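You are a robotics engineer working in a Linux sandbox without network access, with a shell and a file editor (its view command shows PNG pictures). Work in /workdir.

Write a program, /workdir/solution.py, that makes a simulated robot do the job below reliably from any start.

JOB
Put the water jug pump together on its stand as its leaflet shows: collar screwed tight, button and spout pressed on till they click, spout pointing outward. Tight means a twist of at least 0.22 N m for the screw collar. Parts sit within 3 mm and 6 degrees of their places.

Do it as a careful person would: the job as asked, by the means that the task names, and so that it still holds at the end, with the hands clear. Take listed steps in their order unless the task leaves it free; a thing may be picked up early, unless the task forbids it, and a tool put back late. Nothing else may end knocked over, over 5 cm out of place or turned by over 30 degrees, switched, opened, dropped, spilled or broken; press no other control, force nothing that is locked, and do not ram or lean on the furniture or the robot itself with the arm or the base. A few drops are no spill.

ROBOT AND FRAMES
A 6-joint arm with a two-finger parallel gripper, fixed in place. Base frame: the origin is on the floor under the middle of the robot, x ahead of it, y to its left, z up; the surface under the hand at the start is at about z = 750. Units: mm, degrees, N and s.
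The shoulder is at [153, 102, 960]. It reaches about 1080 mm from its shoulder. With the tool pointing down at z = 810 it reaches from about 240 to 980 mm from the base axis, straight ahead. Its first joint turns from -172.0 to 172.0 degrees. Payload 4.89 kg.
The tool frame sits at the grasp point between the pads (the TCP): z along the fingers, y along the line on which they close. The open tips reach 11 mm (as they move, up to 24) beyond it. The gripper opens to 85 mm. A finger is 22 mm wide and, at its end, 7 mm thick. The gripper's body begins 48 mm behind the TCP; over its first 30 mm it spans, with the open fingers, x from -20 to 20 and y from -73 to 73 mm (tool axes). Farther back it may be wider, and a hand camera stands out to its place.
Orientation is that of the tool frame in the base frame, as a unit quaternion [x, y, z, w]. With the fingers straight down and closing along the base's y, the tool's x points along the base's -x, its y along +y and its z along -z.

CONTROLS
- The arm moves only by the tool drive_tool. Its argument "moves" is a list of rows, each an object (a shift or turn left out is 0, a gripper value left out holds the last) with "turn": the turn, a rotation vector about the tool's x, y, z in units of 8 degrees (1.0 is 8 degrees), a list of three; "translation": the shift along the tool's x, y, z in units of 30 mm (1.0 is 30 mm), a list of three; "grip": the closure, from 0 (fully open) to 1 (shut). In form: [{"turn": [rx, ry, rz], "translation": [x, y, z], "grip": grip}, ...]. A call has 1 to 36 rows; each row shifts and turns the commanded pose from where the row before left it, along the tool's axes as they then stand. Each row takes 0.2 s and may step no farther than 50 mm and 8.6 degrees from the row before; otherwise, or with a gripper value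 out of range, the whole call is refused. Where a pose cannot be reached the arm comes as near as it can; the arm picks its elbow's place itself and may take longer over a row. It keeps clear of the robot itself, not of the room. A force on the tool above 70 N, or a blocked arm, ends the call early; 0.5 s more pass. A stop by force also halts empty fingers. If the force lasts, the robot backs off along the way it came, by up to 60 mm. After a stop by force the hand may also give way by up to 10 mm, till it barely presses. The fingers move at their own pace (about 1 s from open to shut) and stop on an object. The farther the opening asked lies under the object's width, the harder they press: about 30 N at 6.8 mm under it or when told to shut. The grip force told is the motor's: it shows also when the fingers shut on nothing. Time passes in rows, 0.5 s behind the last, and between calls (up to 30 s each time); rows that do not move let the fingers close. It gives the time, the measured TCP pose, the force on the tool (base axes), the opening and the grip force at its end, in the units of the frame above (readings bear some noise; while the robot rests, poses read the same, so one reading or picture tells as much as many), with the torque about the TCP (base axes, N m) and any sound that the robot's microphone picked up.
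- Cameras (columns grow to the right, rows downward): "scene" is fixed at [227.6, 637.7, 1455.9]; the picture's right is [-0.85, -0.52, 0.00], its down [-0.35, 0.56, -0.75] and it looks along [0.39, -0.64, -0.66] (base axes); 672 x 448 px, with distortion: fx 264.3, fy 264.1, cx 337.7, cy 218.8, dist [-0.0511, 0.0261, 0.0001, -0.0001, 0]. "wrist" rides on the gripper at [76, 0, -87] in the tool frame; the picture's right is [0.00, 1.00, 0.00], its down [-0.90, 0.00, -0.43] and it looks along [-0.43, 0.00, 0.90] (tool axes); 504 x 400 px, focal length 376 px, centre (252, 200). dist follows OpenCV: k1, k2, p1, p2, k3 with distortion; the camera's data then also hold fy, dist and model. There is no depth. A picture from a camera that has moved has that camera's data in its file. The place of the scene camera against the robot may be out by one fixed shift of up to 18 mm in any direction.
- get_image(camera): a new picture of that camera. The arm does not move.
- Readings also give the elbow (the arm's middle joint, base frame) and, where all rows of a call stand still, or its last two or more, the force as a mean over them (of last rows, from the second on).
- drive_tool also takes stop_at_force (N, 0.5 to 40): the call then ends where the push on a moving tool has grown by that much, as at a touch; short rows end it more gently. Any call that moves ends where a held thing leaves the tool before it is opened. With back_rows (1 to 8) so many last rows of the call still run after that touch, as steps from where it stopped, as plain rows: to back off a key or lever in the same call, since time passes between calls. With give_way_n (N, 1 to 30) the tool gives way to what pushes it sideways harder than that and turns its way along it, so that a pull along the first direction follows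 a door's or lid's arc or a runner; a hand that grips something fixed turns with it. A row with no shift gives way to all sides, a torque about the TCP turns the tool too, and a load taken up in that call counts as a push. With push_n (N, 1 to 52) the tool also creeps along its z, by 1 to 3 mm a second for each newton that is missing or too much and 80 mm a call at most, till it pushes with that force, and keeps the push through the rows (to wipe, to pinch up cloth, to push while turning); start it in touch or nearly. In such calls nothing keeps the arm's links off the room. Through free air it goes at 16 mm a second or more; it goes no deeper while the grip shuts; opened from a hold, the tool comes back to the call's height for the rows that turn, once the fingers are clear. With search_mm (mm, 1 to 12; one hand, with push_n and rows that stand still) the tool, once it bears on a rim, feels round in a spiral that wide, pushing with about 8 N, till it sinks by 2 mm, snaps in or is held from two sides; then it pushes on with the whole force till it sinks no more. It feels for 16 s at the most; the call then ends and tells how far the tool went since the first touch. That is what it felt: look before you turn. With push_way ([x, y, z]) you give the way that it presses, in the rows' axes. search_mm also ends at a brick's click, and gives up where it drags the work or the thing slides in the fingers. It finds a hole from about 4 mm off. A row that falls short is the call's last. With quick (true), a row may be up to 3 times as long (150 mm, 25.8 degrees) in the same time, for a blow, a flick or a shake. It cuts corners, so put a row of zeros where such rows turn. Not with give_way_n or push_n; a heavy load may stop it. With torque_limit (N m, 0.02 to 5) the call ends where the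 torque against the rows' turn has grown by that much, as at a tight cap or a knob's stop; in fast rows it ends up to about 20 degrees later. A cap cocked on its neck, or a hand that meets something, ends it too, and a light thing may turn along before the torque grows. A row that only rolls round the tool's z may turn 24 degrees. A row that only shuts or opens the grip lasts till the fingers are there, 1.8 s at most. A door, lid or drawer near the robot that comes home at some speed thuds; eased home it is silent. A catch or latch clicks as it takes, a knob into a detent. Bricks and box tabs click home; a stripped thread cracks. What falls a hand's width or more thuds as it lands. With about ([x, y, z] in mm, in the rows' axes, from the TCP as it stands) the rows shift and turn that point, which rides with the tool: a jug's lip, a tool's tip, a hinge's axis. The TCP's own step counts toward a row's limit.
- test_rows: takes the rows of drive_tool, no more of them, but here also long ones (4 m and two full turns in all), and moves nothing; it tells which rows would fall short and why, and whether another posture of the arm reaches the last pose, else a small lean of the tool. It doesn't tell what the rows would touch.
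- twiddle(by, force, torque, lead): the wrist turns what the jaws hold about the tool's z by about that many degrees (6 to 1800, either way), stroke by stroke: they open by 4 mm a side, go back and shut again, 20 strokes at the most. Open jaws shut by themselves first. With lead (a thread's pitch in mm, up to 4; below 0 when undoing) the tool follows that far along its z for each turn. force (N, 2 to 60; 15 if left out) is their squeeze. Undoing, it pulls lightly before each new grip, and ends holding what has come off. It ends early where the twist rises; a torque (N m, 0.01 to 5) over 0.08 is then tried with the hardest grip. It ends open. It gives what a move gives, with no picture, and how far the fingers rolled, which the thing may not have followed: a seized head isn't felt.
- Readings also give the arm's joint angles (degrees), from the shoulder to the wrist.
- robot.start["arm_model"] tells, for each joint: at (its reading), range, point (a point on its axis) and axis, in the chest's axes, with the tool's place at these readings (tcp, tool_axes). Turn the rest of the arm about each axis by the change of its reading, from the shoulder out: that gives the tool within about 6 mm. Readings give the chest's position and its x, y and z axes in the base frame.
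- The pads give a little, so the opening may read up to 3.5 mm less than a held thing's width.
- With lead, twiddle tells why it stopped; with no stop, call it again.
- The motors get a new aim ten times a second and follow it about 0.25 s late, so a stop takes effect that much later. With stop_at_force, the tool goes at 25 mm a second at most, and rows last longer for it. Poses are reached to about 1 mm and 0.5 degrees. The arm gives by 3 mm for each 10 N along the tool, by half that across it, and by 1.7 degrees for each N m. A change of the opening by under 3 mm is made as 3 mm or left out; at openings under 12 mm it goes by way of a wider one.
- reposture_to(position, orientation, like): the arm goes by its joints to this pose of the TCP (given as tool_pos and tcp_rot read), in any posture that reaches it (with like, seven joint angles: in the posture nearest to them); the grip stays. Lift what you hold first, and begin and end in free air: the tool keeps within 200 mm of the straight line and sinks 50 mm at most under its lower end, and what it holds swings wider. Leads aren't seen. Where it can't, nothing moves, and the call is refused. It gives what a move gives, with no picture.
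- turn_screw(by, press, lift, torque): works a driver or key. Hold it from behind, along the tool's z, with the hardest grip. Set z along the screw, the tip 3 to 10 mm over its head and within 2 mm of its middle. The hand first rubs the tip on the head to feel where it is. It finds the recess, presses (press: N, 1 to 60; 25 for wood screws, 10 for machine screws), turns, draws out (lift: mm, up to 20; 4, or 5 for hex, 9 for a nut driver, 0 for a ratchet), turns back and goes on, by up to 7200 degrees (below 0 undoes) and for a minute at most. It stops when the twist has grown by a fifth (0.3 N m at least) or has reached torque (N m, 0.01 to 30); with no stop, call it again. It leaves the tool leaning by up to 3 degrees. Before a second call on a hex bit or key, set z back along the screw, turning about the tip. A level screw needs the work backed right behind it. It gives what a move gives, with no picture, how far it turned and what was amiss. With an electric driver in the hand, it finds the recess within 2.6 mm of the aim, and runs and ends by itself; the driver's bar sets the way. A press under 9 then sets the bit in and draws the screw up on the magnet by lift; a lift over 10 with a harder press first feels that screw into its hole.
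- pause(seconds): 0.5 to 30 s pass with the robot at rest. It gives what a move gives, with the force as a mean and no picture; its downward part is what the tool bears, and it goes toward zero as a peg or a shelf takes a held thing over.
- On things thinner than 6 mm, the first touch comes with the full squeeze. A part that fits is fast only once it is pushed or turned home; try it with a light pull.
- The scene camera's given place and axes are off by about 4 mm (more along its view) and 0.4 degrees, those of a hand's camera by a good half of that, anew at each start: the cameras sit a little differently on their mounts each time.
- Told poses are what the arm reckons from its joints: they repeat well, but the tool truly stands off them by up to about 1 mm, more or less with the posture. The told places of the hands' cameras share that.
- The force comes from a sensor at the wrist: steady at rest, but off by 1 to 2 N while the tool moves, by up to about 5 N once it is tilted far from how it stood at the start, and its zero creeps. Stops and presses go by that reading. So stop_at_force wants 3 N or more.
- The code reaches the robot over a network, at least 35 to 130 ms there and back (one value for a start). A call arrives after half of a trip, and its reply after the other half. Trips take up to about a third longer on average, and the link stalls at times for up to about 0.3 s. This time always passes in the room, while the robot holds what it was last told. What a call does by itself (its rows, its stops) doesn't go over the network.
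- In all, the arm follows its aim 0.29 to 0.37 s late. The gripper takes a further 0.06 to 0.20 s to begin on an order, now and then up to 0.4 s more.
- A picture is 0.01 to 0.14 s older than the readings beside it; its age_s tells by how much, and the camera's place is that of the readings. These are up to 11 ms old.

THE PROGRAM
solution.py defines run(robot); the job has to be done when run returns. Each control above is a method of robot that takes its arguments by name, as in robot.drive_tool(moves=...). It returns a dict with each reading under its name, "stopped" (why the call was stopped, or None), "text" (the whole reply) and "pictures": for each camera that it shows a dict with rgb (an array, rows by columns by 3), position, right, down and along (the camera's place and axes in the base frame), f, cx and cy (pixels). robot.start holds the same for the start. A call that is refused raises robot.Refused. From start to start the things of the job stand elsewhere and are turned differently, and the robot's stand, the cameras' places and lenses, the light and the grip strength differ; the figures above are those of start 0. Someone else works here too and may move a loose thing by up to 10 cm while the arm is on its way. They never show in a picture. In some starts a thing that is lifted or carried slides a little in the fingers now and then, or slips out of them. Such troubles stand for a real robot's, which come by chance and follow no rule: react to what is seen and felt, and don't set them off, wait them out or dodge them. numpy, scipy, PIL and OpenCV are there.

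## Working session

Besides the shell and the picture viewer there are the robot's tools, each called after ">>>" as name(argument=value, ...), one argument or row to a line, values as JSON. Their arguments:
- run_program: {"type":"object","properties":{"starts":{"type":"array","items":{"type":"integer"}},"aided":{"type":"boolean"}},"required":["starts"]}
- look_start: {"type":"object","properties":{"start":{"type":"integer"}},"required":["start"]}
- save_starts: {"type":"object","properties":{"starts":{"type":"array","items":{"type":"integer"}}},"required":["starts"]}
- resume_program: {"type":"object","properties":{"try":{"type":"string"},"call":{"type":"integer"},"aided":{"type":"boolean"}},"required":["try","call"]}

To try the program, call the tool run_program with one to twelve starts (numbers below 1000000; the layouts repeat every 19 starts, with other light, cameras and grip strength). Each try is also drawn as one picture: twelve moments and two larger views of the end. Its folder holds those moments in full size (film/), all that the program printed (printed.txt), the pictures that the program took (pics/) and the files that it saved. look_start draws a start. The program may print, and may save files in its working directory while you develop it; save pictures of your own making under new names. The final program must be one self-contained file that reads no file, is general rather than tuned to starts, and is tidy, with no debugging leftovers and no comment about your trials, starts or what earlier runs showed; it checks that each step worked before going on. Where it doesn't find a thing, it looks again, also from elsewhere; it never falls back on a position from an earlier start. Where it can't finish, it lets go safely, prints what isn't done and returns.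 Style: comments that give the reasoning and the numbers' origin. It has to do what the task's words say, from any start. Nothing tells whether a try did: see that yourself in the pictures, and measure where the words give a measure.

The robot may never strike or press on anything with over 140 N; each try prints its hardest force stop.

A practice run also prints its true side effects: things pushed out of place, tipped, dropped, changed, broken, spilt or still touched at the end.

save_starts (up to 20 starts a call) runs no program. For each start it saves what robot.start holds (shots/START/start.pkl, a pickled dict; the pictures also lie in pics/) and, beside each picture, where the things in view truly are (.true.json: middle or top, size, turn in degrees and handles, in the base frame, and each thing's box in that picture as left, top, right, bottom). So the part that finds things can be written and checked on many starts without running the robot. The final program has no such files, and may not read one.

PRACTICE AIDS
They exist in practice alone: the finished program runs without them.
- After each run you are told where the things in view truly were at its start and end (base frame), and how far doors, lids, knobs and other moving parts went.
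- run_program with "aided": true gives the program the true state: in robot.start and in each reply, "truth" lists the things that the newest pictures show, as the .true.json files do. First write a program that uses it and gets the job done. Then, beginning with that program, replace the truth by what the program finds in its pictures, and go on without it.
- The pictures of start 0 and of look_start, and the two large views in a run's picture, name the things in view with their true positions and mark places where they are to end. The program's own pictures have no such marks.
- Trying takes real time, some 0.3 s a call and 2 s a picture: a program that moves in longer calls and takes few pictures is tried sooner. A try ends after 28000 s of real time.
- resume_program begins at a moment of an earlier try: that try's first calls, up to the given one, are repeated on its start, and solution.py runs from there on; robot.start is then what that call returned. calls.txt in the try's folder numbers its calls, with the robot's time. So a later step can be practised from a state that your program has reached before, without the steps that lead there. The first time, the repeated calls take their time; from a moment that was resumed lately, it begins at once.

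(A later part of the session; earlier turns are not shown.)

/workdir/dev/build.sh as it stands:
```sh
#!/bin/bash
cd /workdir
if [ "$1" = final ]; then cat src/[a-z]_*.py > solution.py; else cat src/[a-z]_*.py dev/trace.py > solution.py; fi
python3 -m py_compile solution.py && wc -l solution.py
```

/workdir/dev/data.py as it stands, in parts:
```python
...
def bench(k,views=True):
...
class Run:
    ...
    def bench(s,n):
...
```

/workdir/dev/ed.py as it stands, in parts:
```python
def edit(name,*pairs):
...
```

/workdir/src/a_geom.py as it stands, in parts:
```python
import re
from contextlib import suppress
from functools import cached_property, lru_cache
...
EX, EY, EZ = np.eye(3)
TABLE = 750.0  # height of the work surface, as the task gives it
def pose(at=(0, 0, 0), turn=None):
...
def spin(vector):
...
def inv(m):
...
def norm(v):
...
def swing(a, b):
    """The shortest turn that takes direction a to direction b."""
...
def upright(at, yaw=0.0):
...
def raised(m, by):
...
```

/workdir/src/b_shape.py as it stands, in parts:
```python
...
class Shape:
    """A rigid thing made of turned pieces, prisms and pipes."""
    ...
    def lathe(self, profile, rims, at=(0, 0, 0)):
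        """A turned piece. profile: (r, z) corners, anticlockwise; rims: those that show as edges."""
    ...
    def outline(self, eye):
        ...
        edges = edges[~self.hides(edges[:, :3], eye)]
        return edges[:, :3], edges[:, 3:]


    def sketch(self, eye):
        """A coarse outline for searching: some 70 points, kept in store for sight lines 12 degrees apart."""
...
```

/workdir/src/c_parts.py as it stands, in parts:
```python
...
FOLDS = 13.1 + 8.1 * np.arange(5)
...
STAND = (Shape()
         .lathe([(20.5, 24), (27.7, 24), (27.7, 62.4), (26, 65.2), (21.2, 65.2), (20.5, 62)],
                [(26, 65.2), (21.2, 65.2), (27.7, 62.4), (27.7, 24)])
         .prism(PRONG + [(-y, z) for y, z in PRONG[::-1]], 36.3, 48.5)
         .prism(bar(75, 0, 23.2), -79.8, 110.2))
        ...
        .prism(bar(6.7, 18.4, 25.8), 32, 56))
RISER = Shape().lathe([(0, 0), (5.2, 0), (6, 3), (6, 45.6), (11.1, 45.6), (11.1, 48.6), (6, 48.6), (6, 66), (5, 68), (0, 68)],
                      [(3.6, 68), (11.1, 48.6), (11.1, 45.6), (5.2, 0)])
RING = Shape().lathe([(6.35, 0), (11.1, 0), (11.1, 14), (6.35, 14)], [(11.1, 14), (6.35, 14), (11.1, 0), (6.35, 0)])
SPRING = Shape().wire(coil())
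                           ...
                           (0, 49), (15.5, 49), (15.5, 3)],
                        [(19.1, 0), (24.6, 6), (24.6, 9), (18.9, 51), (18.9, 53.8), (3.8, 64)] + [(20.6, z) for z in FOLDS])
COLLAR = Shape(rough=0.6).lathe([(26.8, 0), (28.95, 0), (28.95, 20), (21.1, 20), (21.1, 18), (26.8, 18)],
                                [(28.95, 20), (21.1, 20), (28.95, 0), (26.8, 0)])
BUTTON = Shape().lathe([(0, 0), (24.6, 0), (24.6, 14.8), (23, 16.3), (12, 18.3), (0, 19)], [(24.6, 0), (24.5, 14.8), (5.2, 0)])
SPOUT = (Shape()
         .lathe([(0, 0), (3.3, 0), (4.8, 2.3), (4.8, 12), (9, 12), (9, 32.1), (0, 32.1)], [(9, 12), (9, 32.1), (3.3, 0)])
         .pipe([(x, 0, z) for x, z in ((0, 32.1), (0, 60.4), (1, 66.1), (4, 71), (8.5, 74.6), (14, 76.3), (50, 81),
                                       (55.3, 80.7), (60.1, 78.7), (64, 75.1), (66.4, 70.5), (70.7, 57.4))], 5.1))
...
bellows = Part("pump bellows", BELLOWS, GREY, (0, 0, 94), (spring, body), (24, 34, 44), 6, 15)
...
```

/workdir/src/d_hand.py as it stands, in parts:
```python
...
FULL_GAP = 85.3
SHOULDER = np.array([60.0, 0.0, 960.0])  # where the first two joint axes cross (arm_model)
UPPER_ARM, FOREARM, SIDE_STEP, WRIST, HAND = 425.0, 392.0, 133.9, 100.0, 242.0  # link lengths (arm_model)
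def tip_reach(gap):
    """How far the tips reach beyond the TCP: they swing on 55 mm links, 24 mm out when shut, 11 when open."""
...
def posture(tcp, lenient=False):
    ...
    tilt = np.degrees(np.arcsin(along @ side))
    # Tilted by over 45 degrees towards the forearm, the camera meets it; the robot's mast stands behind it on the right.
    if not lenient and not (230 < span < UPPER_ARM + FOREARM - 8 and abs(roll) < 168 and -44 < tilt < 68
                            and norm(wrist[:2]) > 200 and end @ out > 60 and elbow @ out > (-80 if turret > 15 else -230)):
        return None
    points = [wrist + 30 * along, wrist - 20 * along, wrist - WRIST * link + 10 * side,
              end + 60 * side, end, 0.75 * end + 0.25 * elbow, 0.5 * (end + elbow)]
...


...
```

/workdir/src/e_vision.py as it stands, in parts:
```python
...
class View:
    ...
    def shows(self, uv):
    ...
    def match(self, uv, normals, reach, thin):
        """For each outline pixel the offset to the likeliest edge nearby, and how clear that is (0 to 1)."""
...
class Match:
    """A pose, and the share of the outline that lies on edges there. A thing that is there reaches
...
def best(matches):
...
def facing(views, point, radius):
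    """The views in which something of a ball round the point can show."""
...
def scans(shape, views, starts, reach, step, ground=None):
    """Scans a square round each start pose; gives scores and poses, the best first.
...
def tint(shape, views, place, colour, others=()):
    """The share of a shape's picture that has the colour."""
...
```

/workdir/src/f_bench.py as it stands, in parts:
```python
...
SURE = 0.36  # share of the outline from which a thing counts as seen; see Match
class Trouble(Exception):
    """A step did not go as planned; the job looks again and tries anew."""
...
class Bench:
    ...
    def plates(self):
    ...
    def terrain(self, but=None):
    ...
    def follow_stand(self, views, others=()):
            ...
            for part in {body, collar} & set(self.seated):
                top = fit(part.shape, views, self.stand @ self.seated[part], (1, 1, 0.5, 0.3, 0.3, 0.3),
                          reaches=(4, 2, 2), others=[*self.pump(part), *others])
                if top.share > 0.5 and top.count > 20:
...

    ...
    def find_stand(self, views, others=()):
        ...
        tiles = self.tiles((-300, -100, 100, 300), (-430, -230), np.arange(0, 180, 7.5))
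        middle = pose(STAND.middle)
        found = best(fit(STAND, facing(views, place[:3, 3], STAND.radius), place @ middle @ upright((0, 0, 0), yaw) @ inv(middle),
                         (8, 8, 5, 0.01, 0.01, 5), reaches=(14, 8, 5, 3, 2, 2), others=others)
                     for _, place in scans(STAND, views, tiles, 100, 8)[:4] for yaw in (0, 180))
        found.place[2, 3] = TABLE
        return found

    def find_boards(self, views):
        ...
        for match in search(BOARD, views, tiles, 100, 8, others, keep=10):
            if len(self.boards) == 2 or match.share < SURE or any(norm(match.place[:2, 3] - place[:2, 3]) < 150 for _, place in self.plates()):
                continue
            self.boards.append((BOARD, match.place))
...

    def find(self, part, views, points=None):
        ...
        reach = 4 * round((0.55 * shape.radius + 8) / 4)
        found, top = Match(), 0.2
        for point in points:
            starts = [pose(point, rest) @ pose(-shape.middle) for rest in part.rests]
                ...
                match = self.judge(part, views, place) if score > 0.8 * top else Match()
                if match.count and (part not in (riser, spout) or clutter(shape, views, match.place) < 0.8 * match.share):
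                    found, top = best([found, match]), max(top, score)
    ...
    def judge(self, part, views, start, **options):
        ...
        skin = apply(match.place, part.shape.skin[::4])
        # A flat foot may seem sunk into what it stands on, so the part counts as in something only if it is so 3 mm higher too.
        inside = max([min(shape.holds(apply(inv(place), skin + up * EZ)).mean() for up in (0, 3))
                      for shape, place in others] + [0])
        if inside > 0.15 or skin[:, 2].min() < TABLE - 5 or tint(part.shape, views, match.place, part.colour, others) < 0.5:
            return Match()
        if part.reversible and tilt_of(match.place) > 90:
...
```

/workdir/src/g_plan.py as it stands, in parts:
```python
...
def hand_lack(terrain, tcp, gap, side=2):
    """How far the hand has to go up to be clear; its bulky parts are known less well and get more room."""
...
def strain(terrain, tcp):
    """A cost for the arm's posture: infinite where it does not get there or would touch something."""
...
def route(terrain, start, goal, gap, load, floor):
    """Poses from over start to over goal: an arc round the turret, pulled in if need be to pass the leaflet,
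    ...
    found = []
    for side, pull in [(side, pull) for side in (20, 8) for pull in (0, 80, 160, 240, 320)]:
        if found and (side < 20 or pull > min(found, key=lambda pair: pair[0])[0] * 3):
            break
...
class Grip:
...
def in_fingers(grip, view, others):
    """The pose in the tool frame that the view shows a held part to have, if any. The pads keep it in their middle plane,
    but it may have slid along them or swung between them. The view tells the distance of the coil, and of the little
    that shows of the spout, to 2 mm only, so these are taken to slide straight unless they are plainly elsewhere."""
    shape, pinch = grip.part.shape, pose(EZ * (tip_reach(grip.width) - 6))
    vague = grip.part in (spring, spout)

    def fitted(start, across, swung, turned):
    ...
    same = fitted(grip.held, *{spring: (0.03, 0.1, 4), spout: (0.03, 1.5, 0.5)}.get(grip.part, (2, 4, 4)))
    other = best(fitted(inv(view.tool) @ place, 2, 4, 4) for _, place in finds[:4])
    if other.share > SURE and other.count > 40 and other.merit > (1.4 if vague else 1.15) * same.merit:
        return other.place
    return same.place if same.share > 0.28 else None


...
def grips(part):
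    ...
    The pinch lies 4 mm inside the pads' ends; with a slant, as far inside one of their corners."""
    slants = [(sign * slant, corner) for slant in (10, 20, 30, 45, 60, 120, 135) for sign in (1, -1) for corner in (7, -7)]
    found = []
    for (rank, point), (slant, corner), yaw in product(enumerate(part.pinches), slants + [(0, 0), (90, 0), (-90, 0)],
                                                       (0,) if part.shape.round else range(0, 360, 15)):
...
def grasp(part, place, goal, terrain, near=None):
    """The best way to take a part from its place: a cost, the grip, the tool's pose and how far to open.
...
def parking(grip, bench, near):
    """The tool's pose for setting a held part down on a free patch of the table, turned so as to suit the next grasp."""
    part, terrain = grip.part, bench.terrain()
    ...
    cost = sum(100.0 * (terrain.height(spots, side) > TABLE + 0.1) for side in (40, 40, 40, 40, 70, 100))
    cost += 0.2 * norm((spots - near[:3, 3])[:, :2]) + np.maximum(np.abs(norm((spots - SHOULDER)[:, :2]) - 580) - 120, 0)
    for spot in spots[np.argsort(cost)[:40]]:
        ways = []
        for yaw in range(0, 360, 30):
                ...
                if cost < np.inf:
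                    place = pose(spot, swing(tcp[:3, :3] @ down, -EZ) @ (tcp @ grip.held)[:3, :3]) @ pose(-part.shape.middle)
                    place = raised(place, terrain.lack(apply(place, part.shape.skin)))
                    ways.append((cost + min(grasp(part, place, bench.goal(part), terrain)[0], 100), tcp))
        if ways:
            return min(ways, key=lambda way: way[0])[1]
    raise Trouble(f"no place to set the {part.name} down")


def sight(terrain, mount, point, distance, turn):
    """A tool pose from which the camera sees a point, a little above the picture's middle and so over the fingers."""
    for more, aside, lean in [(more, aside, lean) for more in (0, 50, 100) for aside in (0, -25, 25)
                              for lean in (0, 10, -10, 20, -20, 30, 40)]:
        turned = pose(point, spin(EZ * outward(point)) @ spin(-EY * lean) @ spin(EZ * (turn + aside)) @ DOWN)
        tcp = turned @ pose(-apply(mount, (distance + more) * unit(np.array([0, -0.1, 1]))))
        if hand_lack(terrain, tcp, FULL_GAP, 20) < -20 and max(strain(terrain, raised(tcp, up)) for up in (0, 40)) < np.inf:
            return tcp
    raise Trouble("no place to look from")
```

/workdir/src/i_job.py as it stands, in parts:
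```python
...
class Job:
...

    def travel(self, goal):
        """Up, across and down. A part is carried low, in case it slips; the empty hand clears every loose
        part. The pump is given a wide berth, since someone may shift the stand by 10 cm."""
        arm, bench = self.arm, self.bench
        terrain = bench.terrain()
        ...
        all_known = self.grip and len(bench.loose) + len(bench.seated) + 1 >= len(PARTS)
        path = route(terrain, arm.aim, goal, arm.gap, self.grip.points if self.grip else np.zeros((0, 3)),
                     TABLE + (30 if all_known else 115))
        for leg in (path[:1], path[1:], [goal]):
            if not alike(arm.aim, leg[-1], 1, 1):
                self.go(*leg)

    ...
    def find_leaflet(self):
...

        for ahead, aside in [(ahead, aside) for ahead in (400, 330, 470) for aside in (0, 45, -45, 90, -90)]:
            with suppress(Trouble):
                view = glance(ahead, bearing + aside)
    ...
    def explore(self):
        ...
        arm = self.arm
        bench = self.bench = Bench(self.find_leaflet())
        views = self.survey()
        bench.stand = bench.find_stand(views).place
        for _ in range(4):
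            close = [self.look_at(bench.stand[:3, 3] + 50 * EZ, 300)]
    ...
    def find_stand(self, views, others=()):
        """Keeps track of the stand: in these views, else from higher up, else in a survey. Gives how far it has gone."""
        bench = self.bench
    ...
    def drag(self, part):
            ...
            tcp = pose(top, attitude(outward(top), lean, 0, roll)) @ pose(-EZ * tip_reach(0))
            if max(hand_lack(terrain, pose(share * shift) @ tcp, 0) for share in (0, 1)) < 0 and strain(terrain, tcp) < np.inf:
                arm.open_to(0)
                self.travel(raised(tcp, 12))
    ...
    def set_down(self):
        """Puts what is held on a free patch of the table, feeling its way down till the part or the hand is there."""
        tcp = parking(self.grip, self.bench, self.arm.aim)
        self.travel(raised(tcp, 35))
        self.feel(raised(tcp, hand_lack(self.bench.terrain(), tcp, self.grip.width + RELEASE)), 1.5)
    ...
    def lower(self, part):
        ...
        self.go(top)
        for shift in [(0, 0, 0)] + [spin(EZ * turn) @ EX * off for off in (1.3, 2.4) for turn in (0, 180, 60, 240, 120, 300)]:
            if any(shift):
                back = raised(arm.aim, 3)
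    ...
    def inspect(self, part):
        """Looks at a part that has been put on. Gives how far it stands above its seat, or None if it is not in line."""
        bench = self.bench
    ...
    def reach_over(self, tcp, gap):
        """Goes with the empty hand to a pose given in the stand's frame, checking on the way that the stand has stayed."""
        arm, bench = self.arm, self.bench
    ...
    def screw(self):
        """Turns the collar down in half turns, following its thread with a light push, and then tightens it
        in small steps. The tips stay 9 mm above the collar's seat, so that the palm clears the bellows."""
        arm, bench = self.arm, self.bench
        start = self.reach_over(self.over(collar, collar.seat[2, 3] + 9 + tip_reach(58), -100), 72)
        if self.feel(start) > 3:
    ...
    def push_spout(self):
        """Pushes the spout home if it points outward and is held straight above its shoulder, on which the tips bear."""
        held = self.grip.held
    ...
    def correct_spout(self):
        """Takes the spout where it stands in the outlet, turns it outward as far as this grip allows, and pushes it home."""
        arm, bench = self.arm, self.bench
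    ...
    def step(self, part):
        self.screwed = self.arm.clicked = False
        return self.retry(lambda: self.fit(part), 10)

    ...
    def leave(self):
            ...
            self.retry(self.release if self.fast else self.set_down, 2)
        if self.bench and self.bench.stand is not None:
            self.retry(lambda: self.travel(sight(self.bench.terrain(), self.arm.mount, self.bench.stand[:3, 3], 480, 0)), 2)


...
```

```bash
cd /workdir && cp -r src src_036 && cat dev/ed.py && cat dev/brief.sh && cat dev/trace.py && cat dev/t_held.py | head -60
```

```text
def edit(name,*pairs):
    p='/workdir/src/'+name; s=open(p).read()
    for a,b in zip(pairs[::2],pairs[1::2]):
        assert s.count(a)==1,(name,s.count(a),a)
        s=s.replace(a,b)
    open(p,'w').write(s)
def between(name,a,b,new):
    p='/workdir/src/'+name; s=open(p).read(); i=s.index(a); j=s.index(b,i) if b else len(s)
    open(p,'w').write(s[:i]+new+s[j:])
#!/bin/bash
# the unusual lines of runs
for d in "$@"; do echo "== $d"; grep -hE "! |False$|None|set_down|gone [0-9]{2}|gone [3-9]|left the|missing \['|Not done|together|Traceback|Error| end$" $d/trace.txt $d/printed.txt | grep -v "drive 4 False" | grep -vE "! (take|locate|insert|line_up|set_down|inspect)|Trying|> " | cut -c1-170 | head -${N:-14}; done


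# ===== development wrapper =====
import time as _time, pickle as _pickle, traceback as _tb
np.set_printoptions(precision=1,suppress=True,linewidth=200)
_S={'pic':0,'call':0,'truth':{},'depth':0,'t0':_time.process_time()}
_F=open('trace.txt','w')
def _p(*a): print('%4d %3d %4.0f'%(_S['call'],_S['pic'],_time.process_time()-_S['t0']),'  '*_S['depth']+' '.join(str(x) for x in a),file=_F,flush=True)
def _d(T): return '%s t%.1f y%.0f'%(T[:3,3],tilt_of(T),heading(T[:3,0]))
def _e(part,place):
    t=_S['truth'].get(part.name)
    return '' if t is None else 'ERR %s tilt %.0f/%d'%(apply(place,part.shape.middle)-t['centre'],tilt_of(place),t['tilt'])
def _wrap(cls,name,after=None,enter=False):
    f=getattr(cls,name)
    def g(self,*a,**k):
        tag=name+' '+' '.join(x.name if isinstance(x,Part) else str(x) for x in list(a)+list(k.values()) if isinstance(x,(Part,bool,int,float,tuple)))
        if enter: _p('>',tag); _S['depth']+=1
        try: r=f(self,*a,**k)
        except Exception as e:
            _S['depth']-=enter; _p('!',tag,repr(e)); raise
        _S['depth']-=enter
        if after: 
            s=after(self,r,*a,**k)
            if s is not None: _p(tag,s)
        return r
    setattr(cls,name,g)
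def _drive(self,r,rows,**k):
    _S['call']+=1; R=self.reply; heard=[l for l in R['text'].split('\n') if l.startswith('heard') or 'out of reach' in l]
    if not r or heard or 'push_n' in k or (len(rows)==1 and 'turn' in rows[0] and 'translation' not in rows[0]):
        return '%s tcp %s F %s T %s gap %s/%s %s %s'%(r,self.tcp[:3,3],R['wrist_force'],R['ft_torque'],R['finger_gap'],R['gripper_force'],(R['stopped'] or '')[:60],heard)
_wrap(Arm,'drive',_drive)
def _look(self):
    r=self.robot.get_image(camera='wrist'); _S['pic']+=1; _S['call']+=1
    _S['truth'].update({t['name']:t for t in r.get('truth',[])})
    j=_S['job']; b=j.bench; e=dict(gap=self.gap,truth=dict(_S['truth']),held=j.grip and (j.grip.part.name,j.grip.held.copy(),j.grip.width))
    if b: e.update(leaflet=b.leaflet,stand=b.stand,boards=[p for _,p in b.boards],holders=[(int(s is HOLDERS[1][1]),p) for s,p in b.holders],loose={p.name:v.copy() for p,v in b.loose.items()},seated={p.name:v.copy() for p,v in b.seated.items()})
    _L['pics'][_S['pic']]=e; _L.update(told=self.told_mount,mount=self.mount,stand=b and b.stand)
    return View(r['pictures']['wrist'],self.gap,self.told_mount,self.mount)
Arm.look=_look
_L={'pics':{}}
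_wrap(Job,'__init__',lambda s,r,*a:_S.update(job=s))
_wrap(Job,'find_leaflet',lambda s,r:_d(r))
_wrap(Job,'explore',lambda s,r:'stand %s mount %s boards %d '%(_d(s.bench.stand),(s.arm.mount-s.arm.told_mount)[:3,3],len(s.bench.boards))+'missing %s'%[p.name for p in PARTS if p not in s.bench.loose],True)
_wrap(Job,'survey',lambda s,r,*a:len(r))
_wrap(Job,'fit',lambda s,r,p:r,True)
_wrap(Job,'locate',lambda s,r,p:_d(s.bench.loose[p])+' '+_e(p,s.bench.loose[p]))
_wrap(Job,'take',lambda s,r,p:'gap %.1f force %.0f slant %.0f pose %s'%(s.arm.gap,s.arm.reply['gripper_force'],angle_between(s.grip.held[:3,2],-EZ),posture(s.arm.aim,True)[0].round()))
_wrap(Job,'line_up',lambda s,r,p,high:r if not r else None)
_wrap(Job,'insert',lambda s,r,p:'%s at %s'%(r,_d(inv(s.bench.stand)@s.arm.tcp@s.grip.held)))
_wrap(Job,'inspect',lambda s,r,p:'%s %s'%(None if r is None else round(r,1),_d(s.bench.seated[p])+' '+_e(p,s.bench.stand@s.bench.seated[p]) if p in s.bench.seated else 'loose '+_d(inv(s.bench.stand)@s.bench.loose[p])+_e(p,s.bench.loose[p])))
_wrap(Job,'drag',lambda s,r,p:'',True); _wrap(Job,'set_down',lambda s,r:'',True); _wrap(Job,'press',lambda s,r,*a:r,True); _wrap(Job,'screw',lambda s,r:r,True); _wrap(Job,'correct_spout',lambda s,r:r,True)
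_wrap(Bench,'follow_stand',lambda s,r,*a:'gone %.1f'%r if r>1 else None)
_wrap(Bench,'find',lambda s,r,p,*a:'%.2f %s'%(r.share,_d(r.place) if r.count else '') if r.share<0.45 else None)
_in=in_fingers
def in_fingers(grip,view,others):
    r=_in(grip,view,others); m=grip.part.shape.middle
    if r is None: _p('in_fingers None'); return r
    _p('in_fingers',apply(r,m)-apply(grip.held,m),turn_of(r@inv(grip.held)),'%.2f'%fit(grip.part.shape,[view],view.tool@r,(.1,)*6,reaches=(2,)).share,_e(grip.part,view.tool@r)); return r
_run=run
def run(robot):
    try: _run(robot)
    except Exception: _tb.print_exc(file=__import__('sys').stdout); raise
    finally: _pickle.dump(_L,open('log.pkl','wb'))
    _p('end')
exec(open('/workdir/dev/data.py').read())
s=open('/workdir/src/g_plan.py').read(); i=s.index('def in_fingers'); j=s.index('    if other.share',i)
exec(s[i:j]+'    return same,other\n')
N={p.name:p for p in PARTS}; cases=pickle.load(open('/workdir/cache/held.pkl','rb')); half=int(sys.argv[1]); out=[]; runs={}
rng=np.random.default_rng(half)
for k,(run,n,name,pre) in enumerate(cases):
    if k%2!=half or norm(pre)>3.5: continue
    if run not in runs: runs={run:Run(run)}
    R=runs[run]; e=R.log['pics'][n]; p=N[name]; v=R(n); b=R.bench(n); t=e['truth'][name]
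    for mode in (0,1) if k%4<2 else (0,):
        held=e['held'][1]
        if mode:
            pinch=pose(EZ*(tip_reach(e['held'][2])-6)); g=v.tool[:3,:3].T@-EZ*[1,0,1]
            held=pose(-unit(g)*rng.uniform(4,12))@pinch@pose(turn=spin(EY*rng.normal()*6))@inv(pinch)@held
        same,other=in_fingers(Grip(p,held,e['held'][2]),v,b.things())
        er=lambda m: norm(apply(v.tool@m.place,p.shape.middle)-t['centre']) if m.place is not None else 99
        out.append((run,n,name,mode,same.share,same.count,same.merit,er(same),other.share,other.count,other.merit,er(other)))
pickle.dump(out,open('/workdir/cache/held%d.pkl'%half,'wb'))
```

```bash
cd /workdir && cat > /tmp/e1.py <<'EOF'
import sys; sys.path.insert(0,'/workdir/dev')
from ed import *
edit('f_bench.py',
"""self.stand @ self.seated[part], (1, 1, 0.5, 0.3, 0.3, 0.3),
                          reaches=(4, 2, 2), others""",
"""self.stand @ self.seated[part], (2, 2, 2, 0.3, 0.3, 0.3),
                          reaches=(8, 4, 2, 2), others""")
edit('g_plan.py',
"""    but it may have slid along them or swung between them. The view tells the distance of the coil, and of the little
    that shows of the spout, to 2 mm only, so these are taken to slide straight unless they are plainly elsewhere.\"\"\"
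    shape, pinch = grip.part.shape, pose(EZ * (tip_reach(grip.width) - 6))
    vague = grip.part in (spring, spout)
""",
"""    but it may have slid along them or swung between them. The view tells the distance of the thin grey parts to 2 mm
    only, so these are taken to slide straight unless they are plainly elsewhere.\"\"\"
    shape, pinch = grip.part.shape, pose(EZ * (tip_reach(grip.width) - 6))
    sure, better = (0.5, 1.6) if grip.part in (riser, spring, spout) else (SURE, 1.15)
""",
"""    other = best(fitted(inv(view.tool) @ place, 2, 4, 4) for _, place in finds[:4])
    if other.share > SURE and other.count > 40 and other.merit > (1.4 if vague else 1.15) * same.merit:
        return other.place
    return same.place if same.share > 0.28 else None
""",
"""    if same.count < 10:  # the pump hides it
        return grip.held
    other = best(fitted(inv(view.tool) @ place, 2, 4, 4) for _, place in finds[:4])
    if other.share > sure and other.count > 40 and other.merit > better * same.merit:
        return other.place
    return same.place if same.share > (0.23 if grip.part is spring else 0.28) else None
""",
'''    """The tool's pose for setting a held part down on a free patch of the table, turned so as to suit the next grasp."""''',
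'''    """Tool poses for setting a held part down on a free patch of the table, turned so as to suit the next grasp."""''',
"""        if ways:
            return min(ways, key=lambda way: way[0])[1]
    raise Trouble(f"no place to set the {part.name} down")
""",
"""        yield from (tcp for _, tcp in sorted(ways, key=lambda way: way[0])[:2])
""")
edit('i_job.py',
'''    def travel(self, goal):
        """Up, across and down. A part is carried low, in case it slips; the empty hand clears every loose
        part. The pump is given a wide berth, since someone may shift the stand by 10 cm."""
''',
'''    def way_to(self, goal):
        """A part is carried low, in case it slips; the empty hand clears every loose part.
        The pump is given a wide berth, since someone may shift the stand by 10 cm."""
''',
'''        path = route(terrain, arm.aim, goal, arm.gap, self.grip.points if self.grip else np.zeros((0, 3)),
                     TABLE + (30 if all_known else 115))
        for leg in (path[:1], path[1:], [goal]):
            if not alike(arm.aim, leg[-1], 1, 1):
''',
'''        return route(terrain, arm.aim, goal, arm.gap, self.grip.points if self.grip else np.zeros((0, 3)),
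                     TABLE + (30 if all_known else 115))

    def travel(self, goal):
        """Up, across and down."""
        path = self.way_to(goal)
        for leg in (path[:1], path[1:], [goal]):
            if not alike(self.arm.aim, leg[-1], 1, 1):
''',
'''        tcp = parking(self.grip, self.bench, self.arm.aim)
        self.travel''',
'''        for tcp in parking(self.grip, self.bench, self.arm.aim):
            with suppress(Trouble):
                self.way_to(raised(tcp, 35))
                break
        else:
            raise Trouble(f"no place to set the {self.grip.part.name} down")
        self.travel''',
"self.fit(part), 10)","self.fit(part), 14)")
EOF
python3 /tmp/e1.py && dev/build.sh && ls runs | tail -15 && N=40 dev/brief.sh runs/036_* | head -120
```

```text
1841 solution.py
035_start97
035_start98
035_start99
036_start101
036_start102
036_start106
036_start107
036_start108
036_start109
036_start110
036_start111
036_start112
036_start113
036_start114
036_start95
== runs/036_start101
 384  86   70   drive  False tcp [ 772.4 -181.3  846.8] F [0.0, -0.5, -0.4] T [0.07, 0.01, -0.01] gap 2.4/0.0 stopped in row 1: the held thing left the tool; the commande
 385  86   70 ! fit pump spout Trouble('the pump spout slipped out of the fingers')
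 405  90   73 ! fit pump spout Trouble('the pump spout was hemmed in')
 421  92   75 ! fit pump spout Trouble('the pump spout was hemmed in')
 437  94   76 ! fit pump spout Trouble('the pump spout was hemmed in')
 453  96   78 ! fit pump spout Trouble('the pump spout was hemmed in')
 469  98   79 ! fit pump spout Trouble('the pump spout was hemmed in')
 494 104   82   follow_stand  gone 3.1
 494 104   82   line_up pump spout False False
 535 113   87 fit pump spout False
 541 115   88 end
The pump is together.
== runs/036_start102
 337  80   63   drive  False tcp [604.9 237.  945.7] F [0.1, 0.2, -0.8] T [-0.02, 0.03, -0.01] gap 40.7/0.2 stopped in row 1: the held thing left the tool; the commande [
 338  80   63 ! fit press button Trouble('the press button slipped out of the fingers')
 412  98   69   in_fingers None
 419  98   71   set_down  
 419  98   71 fit pump spout False
 473 111   77 fit pump spout False
 502 118   82 fit pump spout False
 508 120   83 end
The pump is together.
== runs/036_start106
 145  43   63 ! fit valve ring Trouble('the fingers did not close on the valve ring')
 202  58   67 ! fit pump spring Trouble('the pump spring is no longer where it was')
 299  70   77   set_down  
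 299  70   77 fit pump spring False
 539 114   92 end
The pump is together.
== runs/036_start107
  37  17   47 explore  stand [624.5  10.2 749.9] t0.0 y-90 mount [-1.1  2.9 -0.7] boards 2 missing ['pump spring']
 154  33   59     drive  False tcp [506.1 272.  921.3] F [-0.1, -0.6, -0.4] T [0.1, -0.01, 0.0] gap 42.8/0.0 stopped in row 12: the held thing left the tool; the command 
 156  33   59 ! fit pump body Trouble('the pump body slipped out of the fingers')
 299  74   80   line_up pump spring True False
 504 110   91   drive  False tcp [635.  -77.9 987. ] F [-1.5, -0.4, -0.4] T [0.08, -0.22, 0.0] gap 2.9/0.1 stopped in row 11: the held thing left the tool; the command ['
 506 110   91 ! fit pump spout Trouble('the pump spout slipped out of the fingers')
 512 112   92   inspect pump spout None loose [65.2  0.8 74. ] t0.0 y-0ERR [-13.9  10.5  96.9] tilt 0/91
 512 112   92 fit pump spout False
 528 117   95   line_up pump spout True False
 532 118   95   in_fingers None
 540 118   96   set_down  
 540 118   96 fit pump spout False
 614 135  105 fit pump spout False
 620 137  106 end
The pump is together.
== runs/036_start108
 212  45   62   set_down  
 212  45   62 fit riser tube False
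 514 105   82 end
The pump is together.
== runs/036_start109
 407  94   73 end
The pump is together.
== runs/036_start110
  71  27   67   line_up neck bung False False
 172  51   81   drive  False tcp [668.1 287.3 893.3] F [0.7, 0.6, -0.3] T [-0.09, 0.1, 0.01] gap 14.4/0.1 stopped in row 13: the held thing left the tool; the command ['h
 174  51   81 ! fit valve ring Trouble('the valve ring slipped out of the fingers')
 446 105   99 end
The pump is together.
== runs/036_start111
 252  70   59   drive  False tcp [ 502.  -214.9  908.8] F [-0.5, 0.6, 0.5] T [-0.11, -0.04, -0.03] gap 48.0/0.0 stopped in row 4: the held thing left the tool; the comman
 254  70   59 ! fit screw collar Trouble('the screw collar slipped out of the fingers')
 412  97   67   line_up pump spout False False
 434 101   69 end
The pump is together.
== runs/036_start112
 195  58   70   line_up pump spring True False
 412  98   84 end
The pump is together.
== runs/036_start113
 213  62   85   ! follow_stand  Trouble('the stand is not in sight')
 216  63   85   line_up pump bellows True False
 220  64   86   ! follow_stand  Trouble('the stand is not in sight')
 223  65   86   line_up pump bellows True False
 229  67   87   ! follow_stand  Trouble('the stand is not in sight')
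 232  68   87   line_up pump bellows False False
 236  69   88   ! follow_stand  Trouble('the stand is not in sight')
 239  70   88   line_up pump bellows True False
 243  71   88   ! follow_stand  Trouble('the stand is not in sight')
 246  72   88   line_up pump bellows True False
 252  74   89   ! follow_stand  Trouble('the stand is not in sight')
 255  75   89   line_up pump bellows False False
 259  76   90   ! follow_stand  Trouble('the stand is not in sight')
 262  77   90   line_up pump bellows True False
 263  77   91 ! fit pump bellows Trouble('no free way')
 269  80   92   ! follow_stand  Trouble('the stand is not in sight')
 272  81   92   line_up pump bellows False False
 276  82   93   ! follow_stand  Trouble('the stand is not in sight')
 279  83   93   line_up pump bellows True False
 283  84   93   ! follow_stand  Trouble('the stand is not in sight')
 286  85   93   line_up pump bellows True False
 292  87   94   ! follow_stand  Trouble('the stand is not in sight')
 295  88   94   line_up pump bellows False False
 299  89   95   ! follow_stand  Trouble('the stand is not in sight')
 302  90   95   line_up pump bellows True False
 306  91   95   ! follow_stand  Trouble('the stand is not in sight')
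 309  92   96   line_up pump bellows True False
 315  94   96   ! follow_stand  Trouble('the stand is not in sight')
 318  95   97   line_up pump bellows False False
 319  95   97 ! fit pump bellows Trouble('no free way')
 325  98   99   ! follow_stand  Trouble('the stand is not in sight')
 328  99   99   line_up pump bellows False False
 332 100   99   ! follow_stand  Trouble('the stand is not in sight')
 335 101   99   line_up pump bellows True False
 339 102  100   ! follow_stand  Trouble('the stand is not in sight')
 342 103  100   line_up pump bellows True False
 346 104  101   ! follow_stand  Trouble('the stand is not in sight')
 349 105  101   line_up pump bellows True False
 353 106  101   ! follow_stand  Trouble('the stand is not in sight')
 356 107  101   line_up pump bellows True False
== runs/036_start114
 147  43   56 ! fit valve ring Trouble('the fingers did not close on the valve ring')
 430  99   74 end
The pump is together.
== runs/036_start95
 401  96   79 end
The pump is together.
```

```bash
cd /workdir && awk 'length>120 {print FILENAME": "FNR": "length}' src/*.py; python3 -m pyflakes --version; python3 -m flake8 --version; python3 -m pylint --version; ls; ls start0/pics
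```

```text
src/c_parts.py: 49: 126
src/c_parts.py: 57: 124
src/c_parts.py: 60: 127
src/c_parts.py: 62: 121
src/d_hand.py: 51: 121
src/d_hand.py: 53: 123
src/f_bench.py: 136: 130
src/f_bench.py: 147: 143
src/f_bench.py: 169: 122
src/f_bench.py: 194: 128
src/f_bench.py: 197: 124
src/g_plan.py: 88: 122
src/g_plan.py: 118: 123
src/g_plan.py: 216: 121
src/g_plan.py: 227: 125
src/g_plan.py: 239: 124
src/i_job.py: 141: 121
src/i_job.py: 250: 127
src/i_job.py: 327: 126
src/i_job.py: 352: 121
src/i_job.py: 384: 123
src/i_job.py: 480: 121
src/i_job.py: 487: 125
src/i_job.py: 546: 124
__pycache__
cache
dev
old
pics
runs
shots
solution.py
src
src_036
start0
tab.py
000_scene.json
000_scene.png
000_wrist.json
000_wrist.png
python3.13: No module named pyflakes
python3.13: No module named flake8
python3.13: No module named pylint
```

View /workdir/start0/pics/000_scene.png

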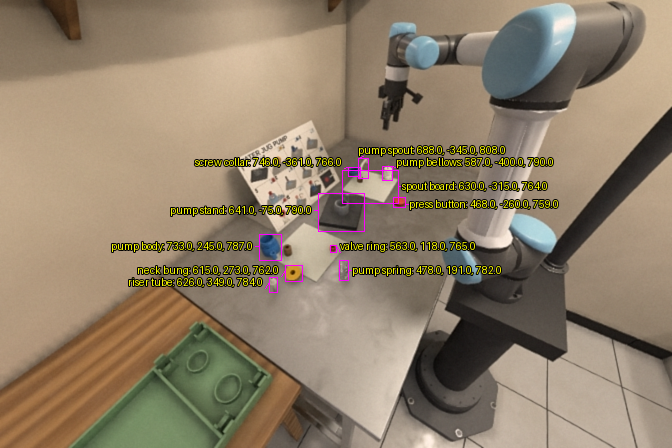

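```bash
cd /workdir && cat > /tmp/e2.py <<'EOF'
import sys; sys.path.insert(0,'/workdir/dev')
from ed import *
edit('a_geom.py',"import re\n",'''"""Puts the water jug pump together on its stand, in the order of its leaflet.

The hand camera finds the leaflet, the stand and the nine parts by fitting their shapes to the edges in its
pictures. Each part is taken, measured in the fingers, lined up over the pump, felt down onto its seat, and
looked at again before the next one. The collar is screwed down by its torque; button and spout are pushed
until they click. A step that fails is tried anew from what the camera then shows.
"""
import re
''')
edit('b_shape.py',"edges[:, 3:]\n\n\n    def sketch","edges[:, 3:]\n\n    def sketch")
edit('c_parts.py',
"""RISER = Shape().lathe([(0, 0), (5.2, 0), (6, 3), (6, 45.6), (11.1, 45.6), (11.1, 48.6), (6, 48.6), (6, 66), (5, 68), (0, 68)],
""",
"""RISER = Shape().lathe([(0, 0), (5.2, 0), (6, 3), (6, 45.6), (11.1, 45.6), (11.1, 48.6), (6, 48.6), (6, 66),
                       (5, 68), (0, 68)],
""",
"""(18.9, 53.8), (3.8, 64)] + [(20.6, z) for z in FOLDS])""",
"""(18.9, 53.8), (3.8, 64)]
                        + [(20.6, z) for z in FOLDS])""",
"""(12, 18.3), (0, 19)], [(24.6, 0)""","""(12, 18.3), (0, 19)],
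                       [(24.6, 0)""",
"""(9, 32.1), (0, 32.1)], [(9, 12)""","""(9, 32.1), (0, 32.1)],
                [(9, 12)""")
edit('d_hand.py',
"""    # Tilted by over 45 degrees towards the forearm, the camera meets it; the robot's mast stands behind it on the right.
    if not lenient and not (230 < span < UPPER_ARM + FOREARM - 8 and abs(roll) < 168 and -44 < tilt < 68
                            and norm(wrist[:2]) > 200 and end @ out > 60 and elbow @ out > (-80 if turret > 15 else -230)):
        return None
""",
"""    reached = 230 < span < UPPER_ARM + FOREARM - 8 and abs(roll) < 168 and norm(wrist[:2]) > 200 and end @ out > 60
    # Tilted by over 45 degrees towards the forearm, the camera meets it; a mast stands behind the elbow on the right.
    clear = -44 < tilt < 68 and elbow @ out > (-80 if turret > 15 else -230)
    if not (lenient or reached and clear):
        return None
""")
edit('f_bench.py',
"""        middle = pose(STAND.middle)
        found = best(fit(STAND, facing(views, place[:3, 3], STAND.radius), place @ middle @ upright((0, 0, 0), yaw) @ inv(middle),
                         (8, 8, 5, 0.01, 0.01, 5), reaches=(14, 8, 5, 3, 2, 2), others=others)
                     for _, place in scans(STAND, views, tiles, 100, 8)[:4] for yaw in (0, 180))
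""",
"""        starts = [place @ upright(STAND.middle, yaw) @ pose(-STAND.middle)
                  for _, place in scans(STAND, views, tiles, 100, 8)[:4] for yaw in (0, 180)]
        found = best(fit(STAND, facing(views, start[:3, 3], STAND.radius), start, (8, 8, 5, 0.01, 0.01, 5),
                         reaches=(14, 8, 5, 3, 2, 2), others=others) for start in starts)
""",
"""            if len(self.boards) == 2 or match.share < SURE or any(norm(match.place[:2, 3] - place[:2, 3]) < 150 for _, place in self.plates()):
""",
"""            taken = any(norm((match.place - place)[:2, 3]) < 150 for _, place in self.plates())
            if len(self.boards) == 2 or match.share < SURE or taken:
""",
"""        found, top = Match(), 0.2
""",
"""        found, top, plain = Match(), 0.2, part in (riser, spout)
""",
"""(part not in (riser, spout) or clutter""","""(not plain or clutter""",
"""        # A flat foot may seem sunk into what it stands on, so the part counts as in something only if it is so 3 mm higher too.
""",
"""        # A flat foot may seem sunk into what it stands on, so it counts as inside only if it is so 3 mm higher too.
""",
"""        if inside > 0.15 or skin[:, 2].min() < TABLE - 5 or tint(part.shape, views, match.place, part.colour, others) < 0.5:
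""",
"""        sunk = inside > 0.15 or skin[:, 2].min() < TABLE - 5
        if sunk or tint(part.shape, views, match.place, part.colour, others) < 0.5:
""")
edit('g_plan.py',
'''    """The pose in the tool frame that the view shows a held part to have, if any. The pads keep it in their middle plane,
    but it may have slid along them or swung between them. The view tells the distance of the thin grey parts to 2 mm
    only, so these are taken to slide straight unless they are plainly elsewhere."""''',
'''    """The pose in the tool frame that the view shows a held part to have, if any. The pads keep it in their middle
    plane, but it may have slid along them or swung between them. The view tells the distance of the thin grey parts
    to 2 mm only, so these are taken to slide straight unless they are plainly elsewhere."""''',
"""    slants = [(sign * slant, corner) for slant in (10, 20, 30, 45, 60, 120, 135) for sign in (1, -1) for corner in (7, -7)]
""",
"""    slants = [(sign * slant, corner)
              for slant, sign, corner in product((10, 20, 30, 45, 60, 120, 135), (1, -1), (7, -7))]
""",
"""    cost += 0.2 * norm((spots - near[:3, 3])[:, :2]) + np.maximum(np.abs(norm((spots - SHOULDER)[:, :2]) - 580) - 120, 0)
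""",
"""    cost += 0.2 * norm((spots - near[:3, 3])[:, :2])
    cost += np.maximum(np.abs(norm((spots - SHOULDER)[:, :2]) - 580) - 120, 0)
""",
"""                    place = pose(spot, swing(tcp[:3, :3] @ down, -EZ) @ (tcp @ grip.held)[:3, :3]) @ pose(-part.shape.middle)
""",
"""                    settled = swing(tcp[:3, :3] @ down, -EZ) @ (tcp @ grip.held)[:3, :3]
                    place = pose(spot, settled) @ pose(-part.shape.middle)
""",
"""    for more, aside, lean in [(more, aside, lean) for more in (0, 50, 100) for aside in (0, -25, 25)
                              for lean in (0, 10, -10, 20, -20, 30, 40)]:
""",
"""    for more, aside, lean in product((0, 50, 100), (0, -25, 25), (0, 10, -10, 20, -20, 30, 40)):
""",
"""        if hand_lack(terrain, tcp, FULL_GAP, 20) < -20 and max(strain(terrain, raised(tcp, up)) for up in (0, 40)) < np.inf:
""",
"""        clear = hand_lack(terrain, tcp, FULL_GAP, 20) < -20
        if clear and all(strain(terrain, raised(tcp, up)) < np.inf for up in (0, 40)):
""",
"""    for side, pull in [(side, pull) for side in (20, 8) for pull in (0, 80, 160, 240, 320)]:
""",
"""    for side, pull in product((20, 8), (0, 80, 160, 240, 320)):
""")
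edit('i_job.py',
"""        for ahead, aside in [(ahead, aside) for ahead in (400, 330, 470) for aside in (0, 45, -45, 90, -90)]:
""",
"""        for ahead, aside in product((400, 330, 470), (0, 45, -45, 90, -90)):
""",
'''        """Keeps track of the stand: in these views, else from higher up, else in a survey. Gives how far it has gone."""''',
'''        """Tracks the stand: in these views, else from higher up, else in a survey. Gives how far it has gone."""''',
"""            if max(hand_lack(terrain, pose(share * shift) @ tcp, 0) for share in (0, 1)) < 0 and strain(terrain, tcp) < np.inf:
""",
"""            clear = all(hand_lack(terrain, end, 0) < 0 for end in (tcp, pose(shift) @ tcp))
            if clear and strain(terrain, tcp) < np.inf:
""",
"""        for shift in [(0, 0, 0)] + [spin(EZ * turn) @ EX * off for off in (1.3, 2.4) for turn in (0, 180, 60, 240, 120, 300)]:
""",
"""        around = [spin(EZ * turn) @ EX * off for off in (1.3, 2.4) for turn in (0, 180, 60, 240, 120, 300)]
        for shift in [(0, 0, 0)] + around:
""",
'''        """Looks at a part that has been put on. Gives how far it stands above its seat, or None if it is not in line."""''',
'''        """Looks at a part that has been put on. Gives how far it stands above its seat; None if it is out of line."""''',
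'''        """Goes with the empty hand to a pose given in the stand's frame, checking on the way that the stand has stayed."""''',
'''        """Brings the empty hand over a pose given in the stand's frame, and checks that the stand has stayed."""''',
'''        """Pushes the spout home if it points outward and is held straight above its shoulder, on which the tips bear."""''',
'''        """Pushes the spout home if it points outward and the tips are straight above its shoulder, to bear on it."""''',
'''        """Takes the spout where it stands in the outlet, turns it outward as far as this grip allows, and pushes it home."""''',
'''        """Takes the spout where it stands, turns it outward as far as this grip allows, and pushes it home."""''',
"""        if self.bench and self.bench.stand is not None:
            self.retry(lambda: self.travel(sight(self.bench.terrain(), self.arm.mount, self.bench.stand[:3, 3], 480, 0)), 2)
""",
"""        bench = self.bench
        if bench and bench.stand is not None:
            self.retry(lambda: self.travel(sight(bench.terrain(), self.arm.mount, bench.stand[:3, 3], 480, 0)), 2)
""")
EOF
python3 /tmp/e2.py && dev/build.sh && awk 'length>120 {print FILENAME": "FNR": "length}' src/*.py; head -c 0 /dev/null; for f in src/*.py; do echo "$f: starts [$(head -2 $f | tr '\n' '|' | cut -c1-30)] ends [$(tail -2 $f | tr '\n' '|' | rev | cut -c1-20 | rev)]"; done
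```

```text
1860 solution.py
src/a_geom.py: starts ["""Puts the water jug pump tog] ends []
src/b_shape.py: starts [|# ---------------------------] ends []
src/c_parts.py: starts [|# ---------------------------] ends []
src/d_hand.py: starts [||] ends []
src/e_vision.py: starts [||] ends []
src/f_bench.py: starts [||] ends []
src/g_plan.py: starts [||] ends []
src/h_arm.py: starts [||] ends []
src/i_job.py: starts [||] ends []bash: rev: command not found
bash: rev: command not found
bash: rev: command not found
bash: rev: command not found
bash: rev: command not found
bash: rev: command not found
bash: rev: command not found
bash: rev: command not found
bash: rev: command not found
bash: rev: command not found
bash: rev: command not found
bash: rev: command not found
bash: rev: command not found
bash: rev: command not found
bash: rev: command not found
bash: rev: command not found
bash: rev: command not found
bash: rev: command not found
```

```bash
cd /workdir && python3 - <<'EOF'
import glob
for i,f in enumerate(sorted(glob.glob('src/*.py'))):
    s=open(f).read().strip('\n')+'\n'
    open(f,'w').write(('\n\n' if i else '')+s)
EOF
dev/build.sh final && python3 - <<'EOF'
import ast,re,collections
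s=open('/workdir/solution.py').read(); t=ast.parse(s)
defs=[]
for n in ast.walk(t):
    if isinstance(n,(ast.FunctionDef,ast.ClassDef)): defs.append(n.name)
    if isinstance(n,ast.Assign):
        for x in ast.walk(n):
            if isinstance(x,ast.Name) and isinstance(x.ctx,ast.Store): defs.append(x.id)
            if isinstance(x,ast.Attribute) and isinstance(x.ctx,ast.Store): defs.append(x.attr)
use=collections.Counter()
for n in ast.walk(t):
    if isinstance(n,ast.Name) and isinstance(n.ctx,ast.Load): use[n.id]+=1
    if isinstance(n,ast.Attribute) and isinstance(n.ctx,ast.Load): use[n.attr]+=1
print('unused',[d for d in set(defs) if not use[d]])
for fn in ast.walk(t):
    if isinstance(fn,ast.FunctionDef):
        loads={x.id for x in ast.walk(fn) if isinstance(x,ast.Name) and isinstance(x.ctx,ast.Load)}
        st={x.id for x in ast.walk(fn) if isinstance(x,ast.Name) and isinstance(x.ctx,ast.Store)}|{a.arg for a in fn.args.args}
        u=st-loads-{'_','self'}
        if u: print(fn.name,u)
EOF
dev/build.sh
```

```text
1798 solution.py
unused ['_', '__init__']
screw {'bench'}
1862 solution.py
```

```bash
cd /workdir && python3 - <<'EOF'
import sys; sys.path.insert(0,'/workdir/dev')
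from ed import *
edit('i_job.py','''so that the palm clears the bellows."""
        arm, bench = self.arm, self.bench
''','''so that the palm clears the bellows."""
        arm = self.arm
''')
EOF
dev/build.sh
```

```text
1862 solution.py
```

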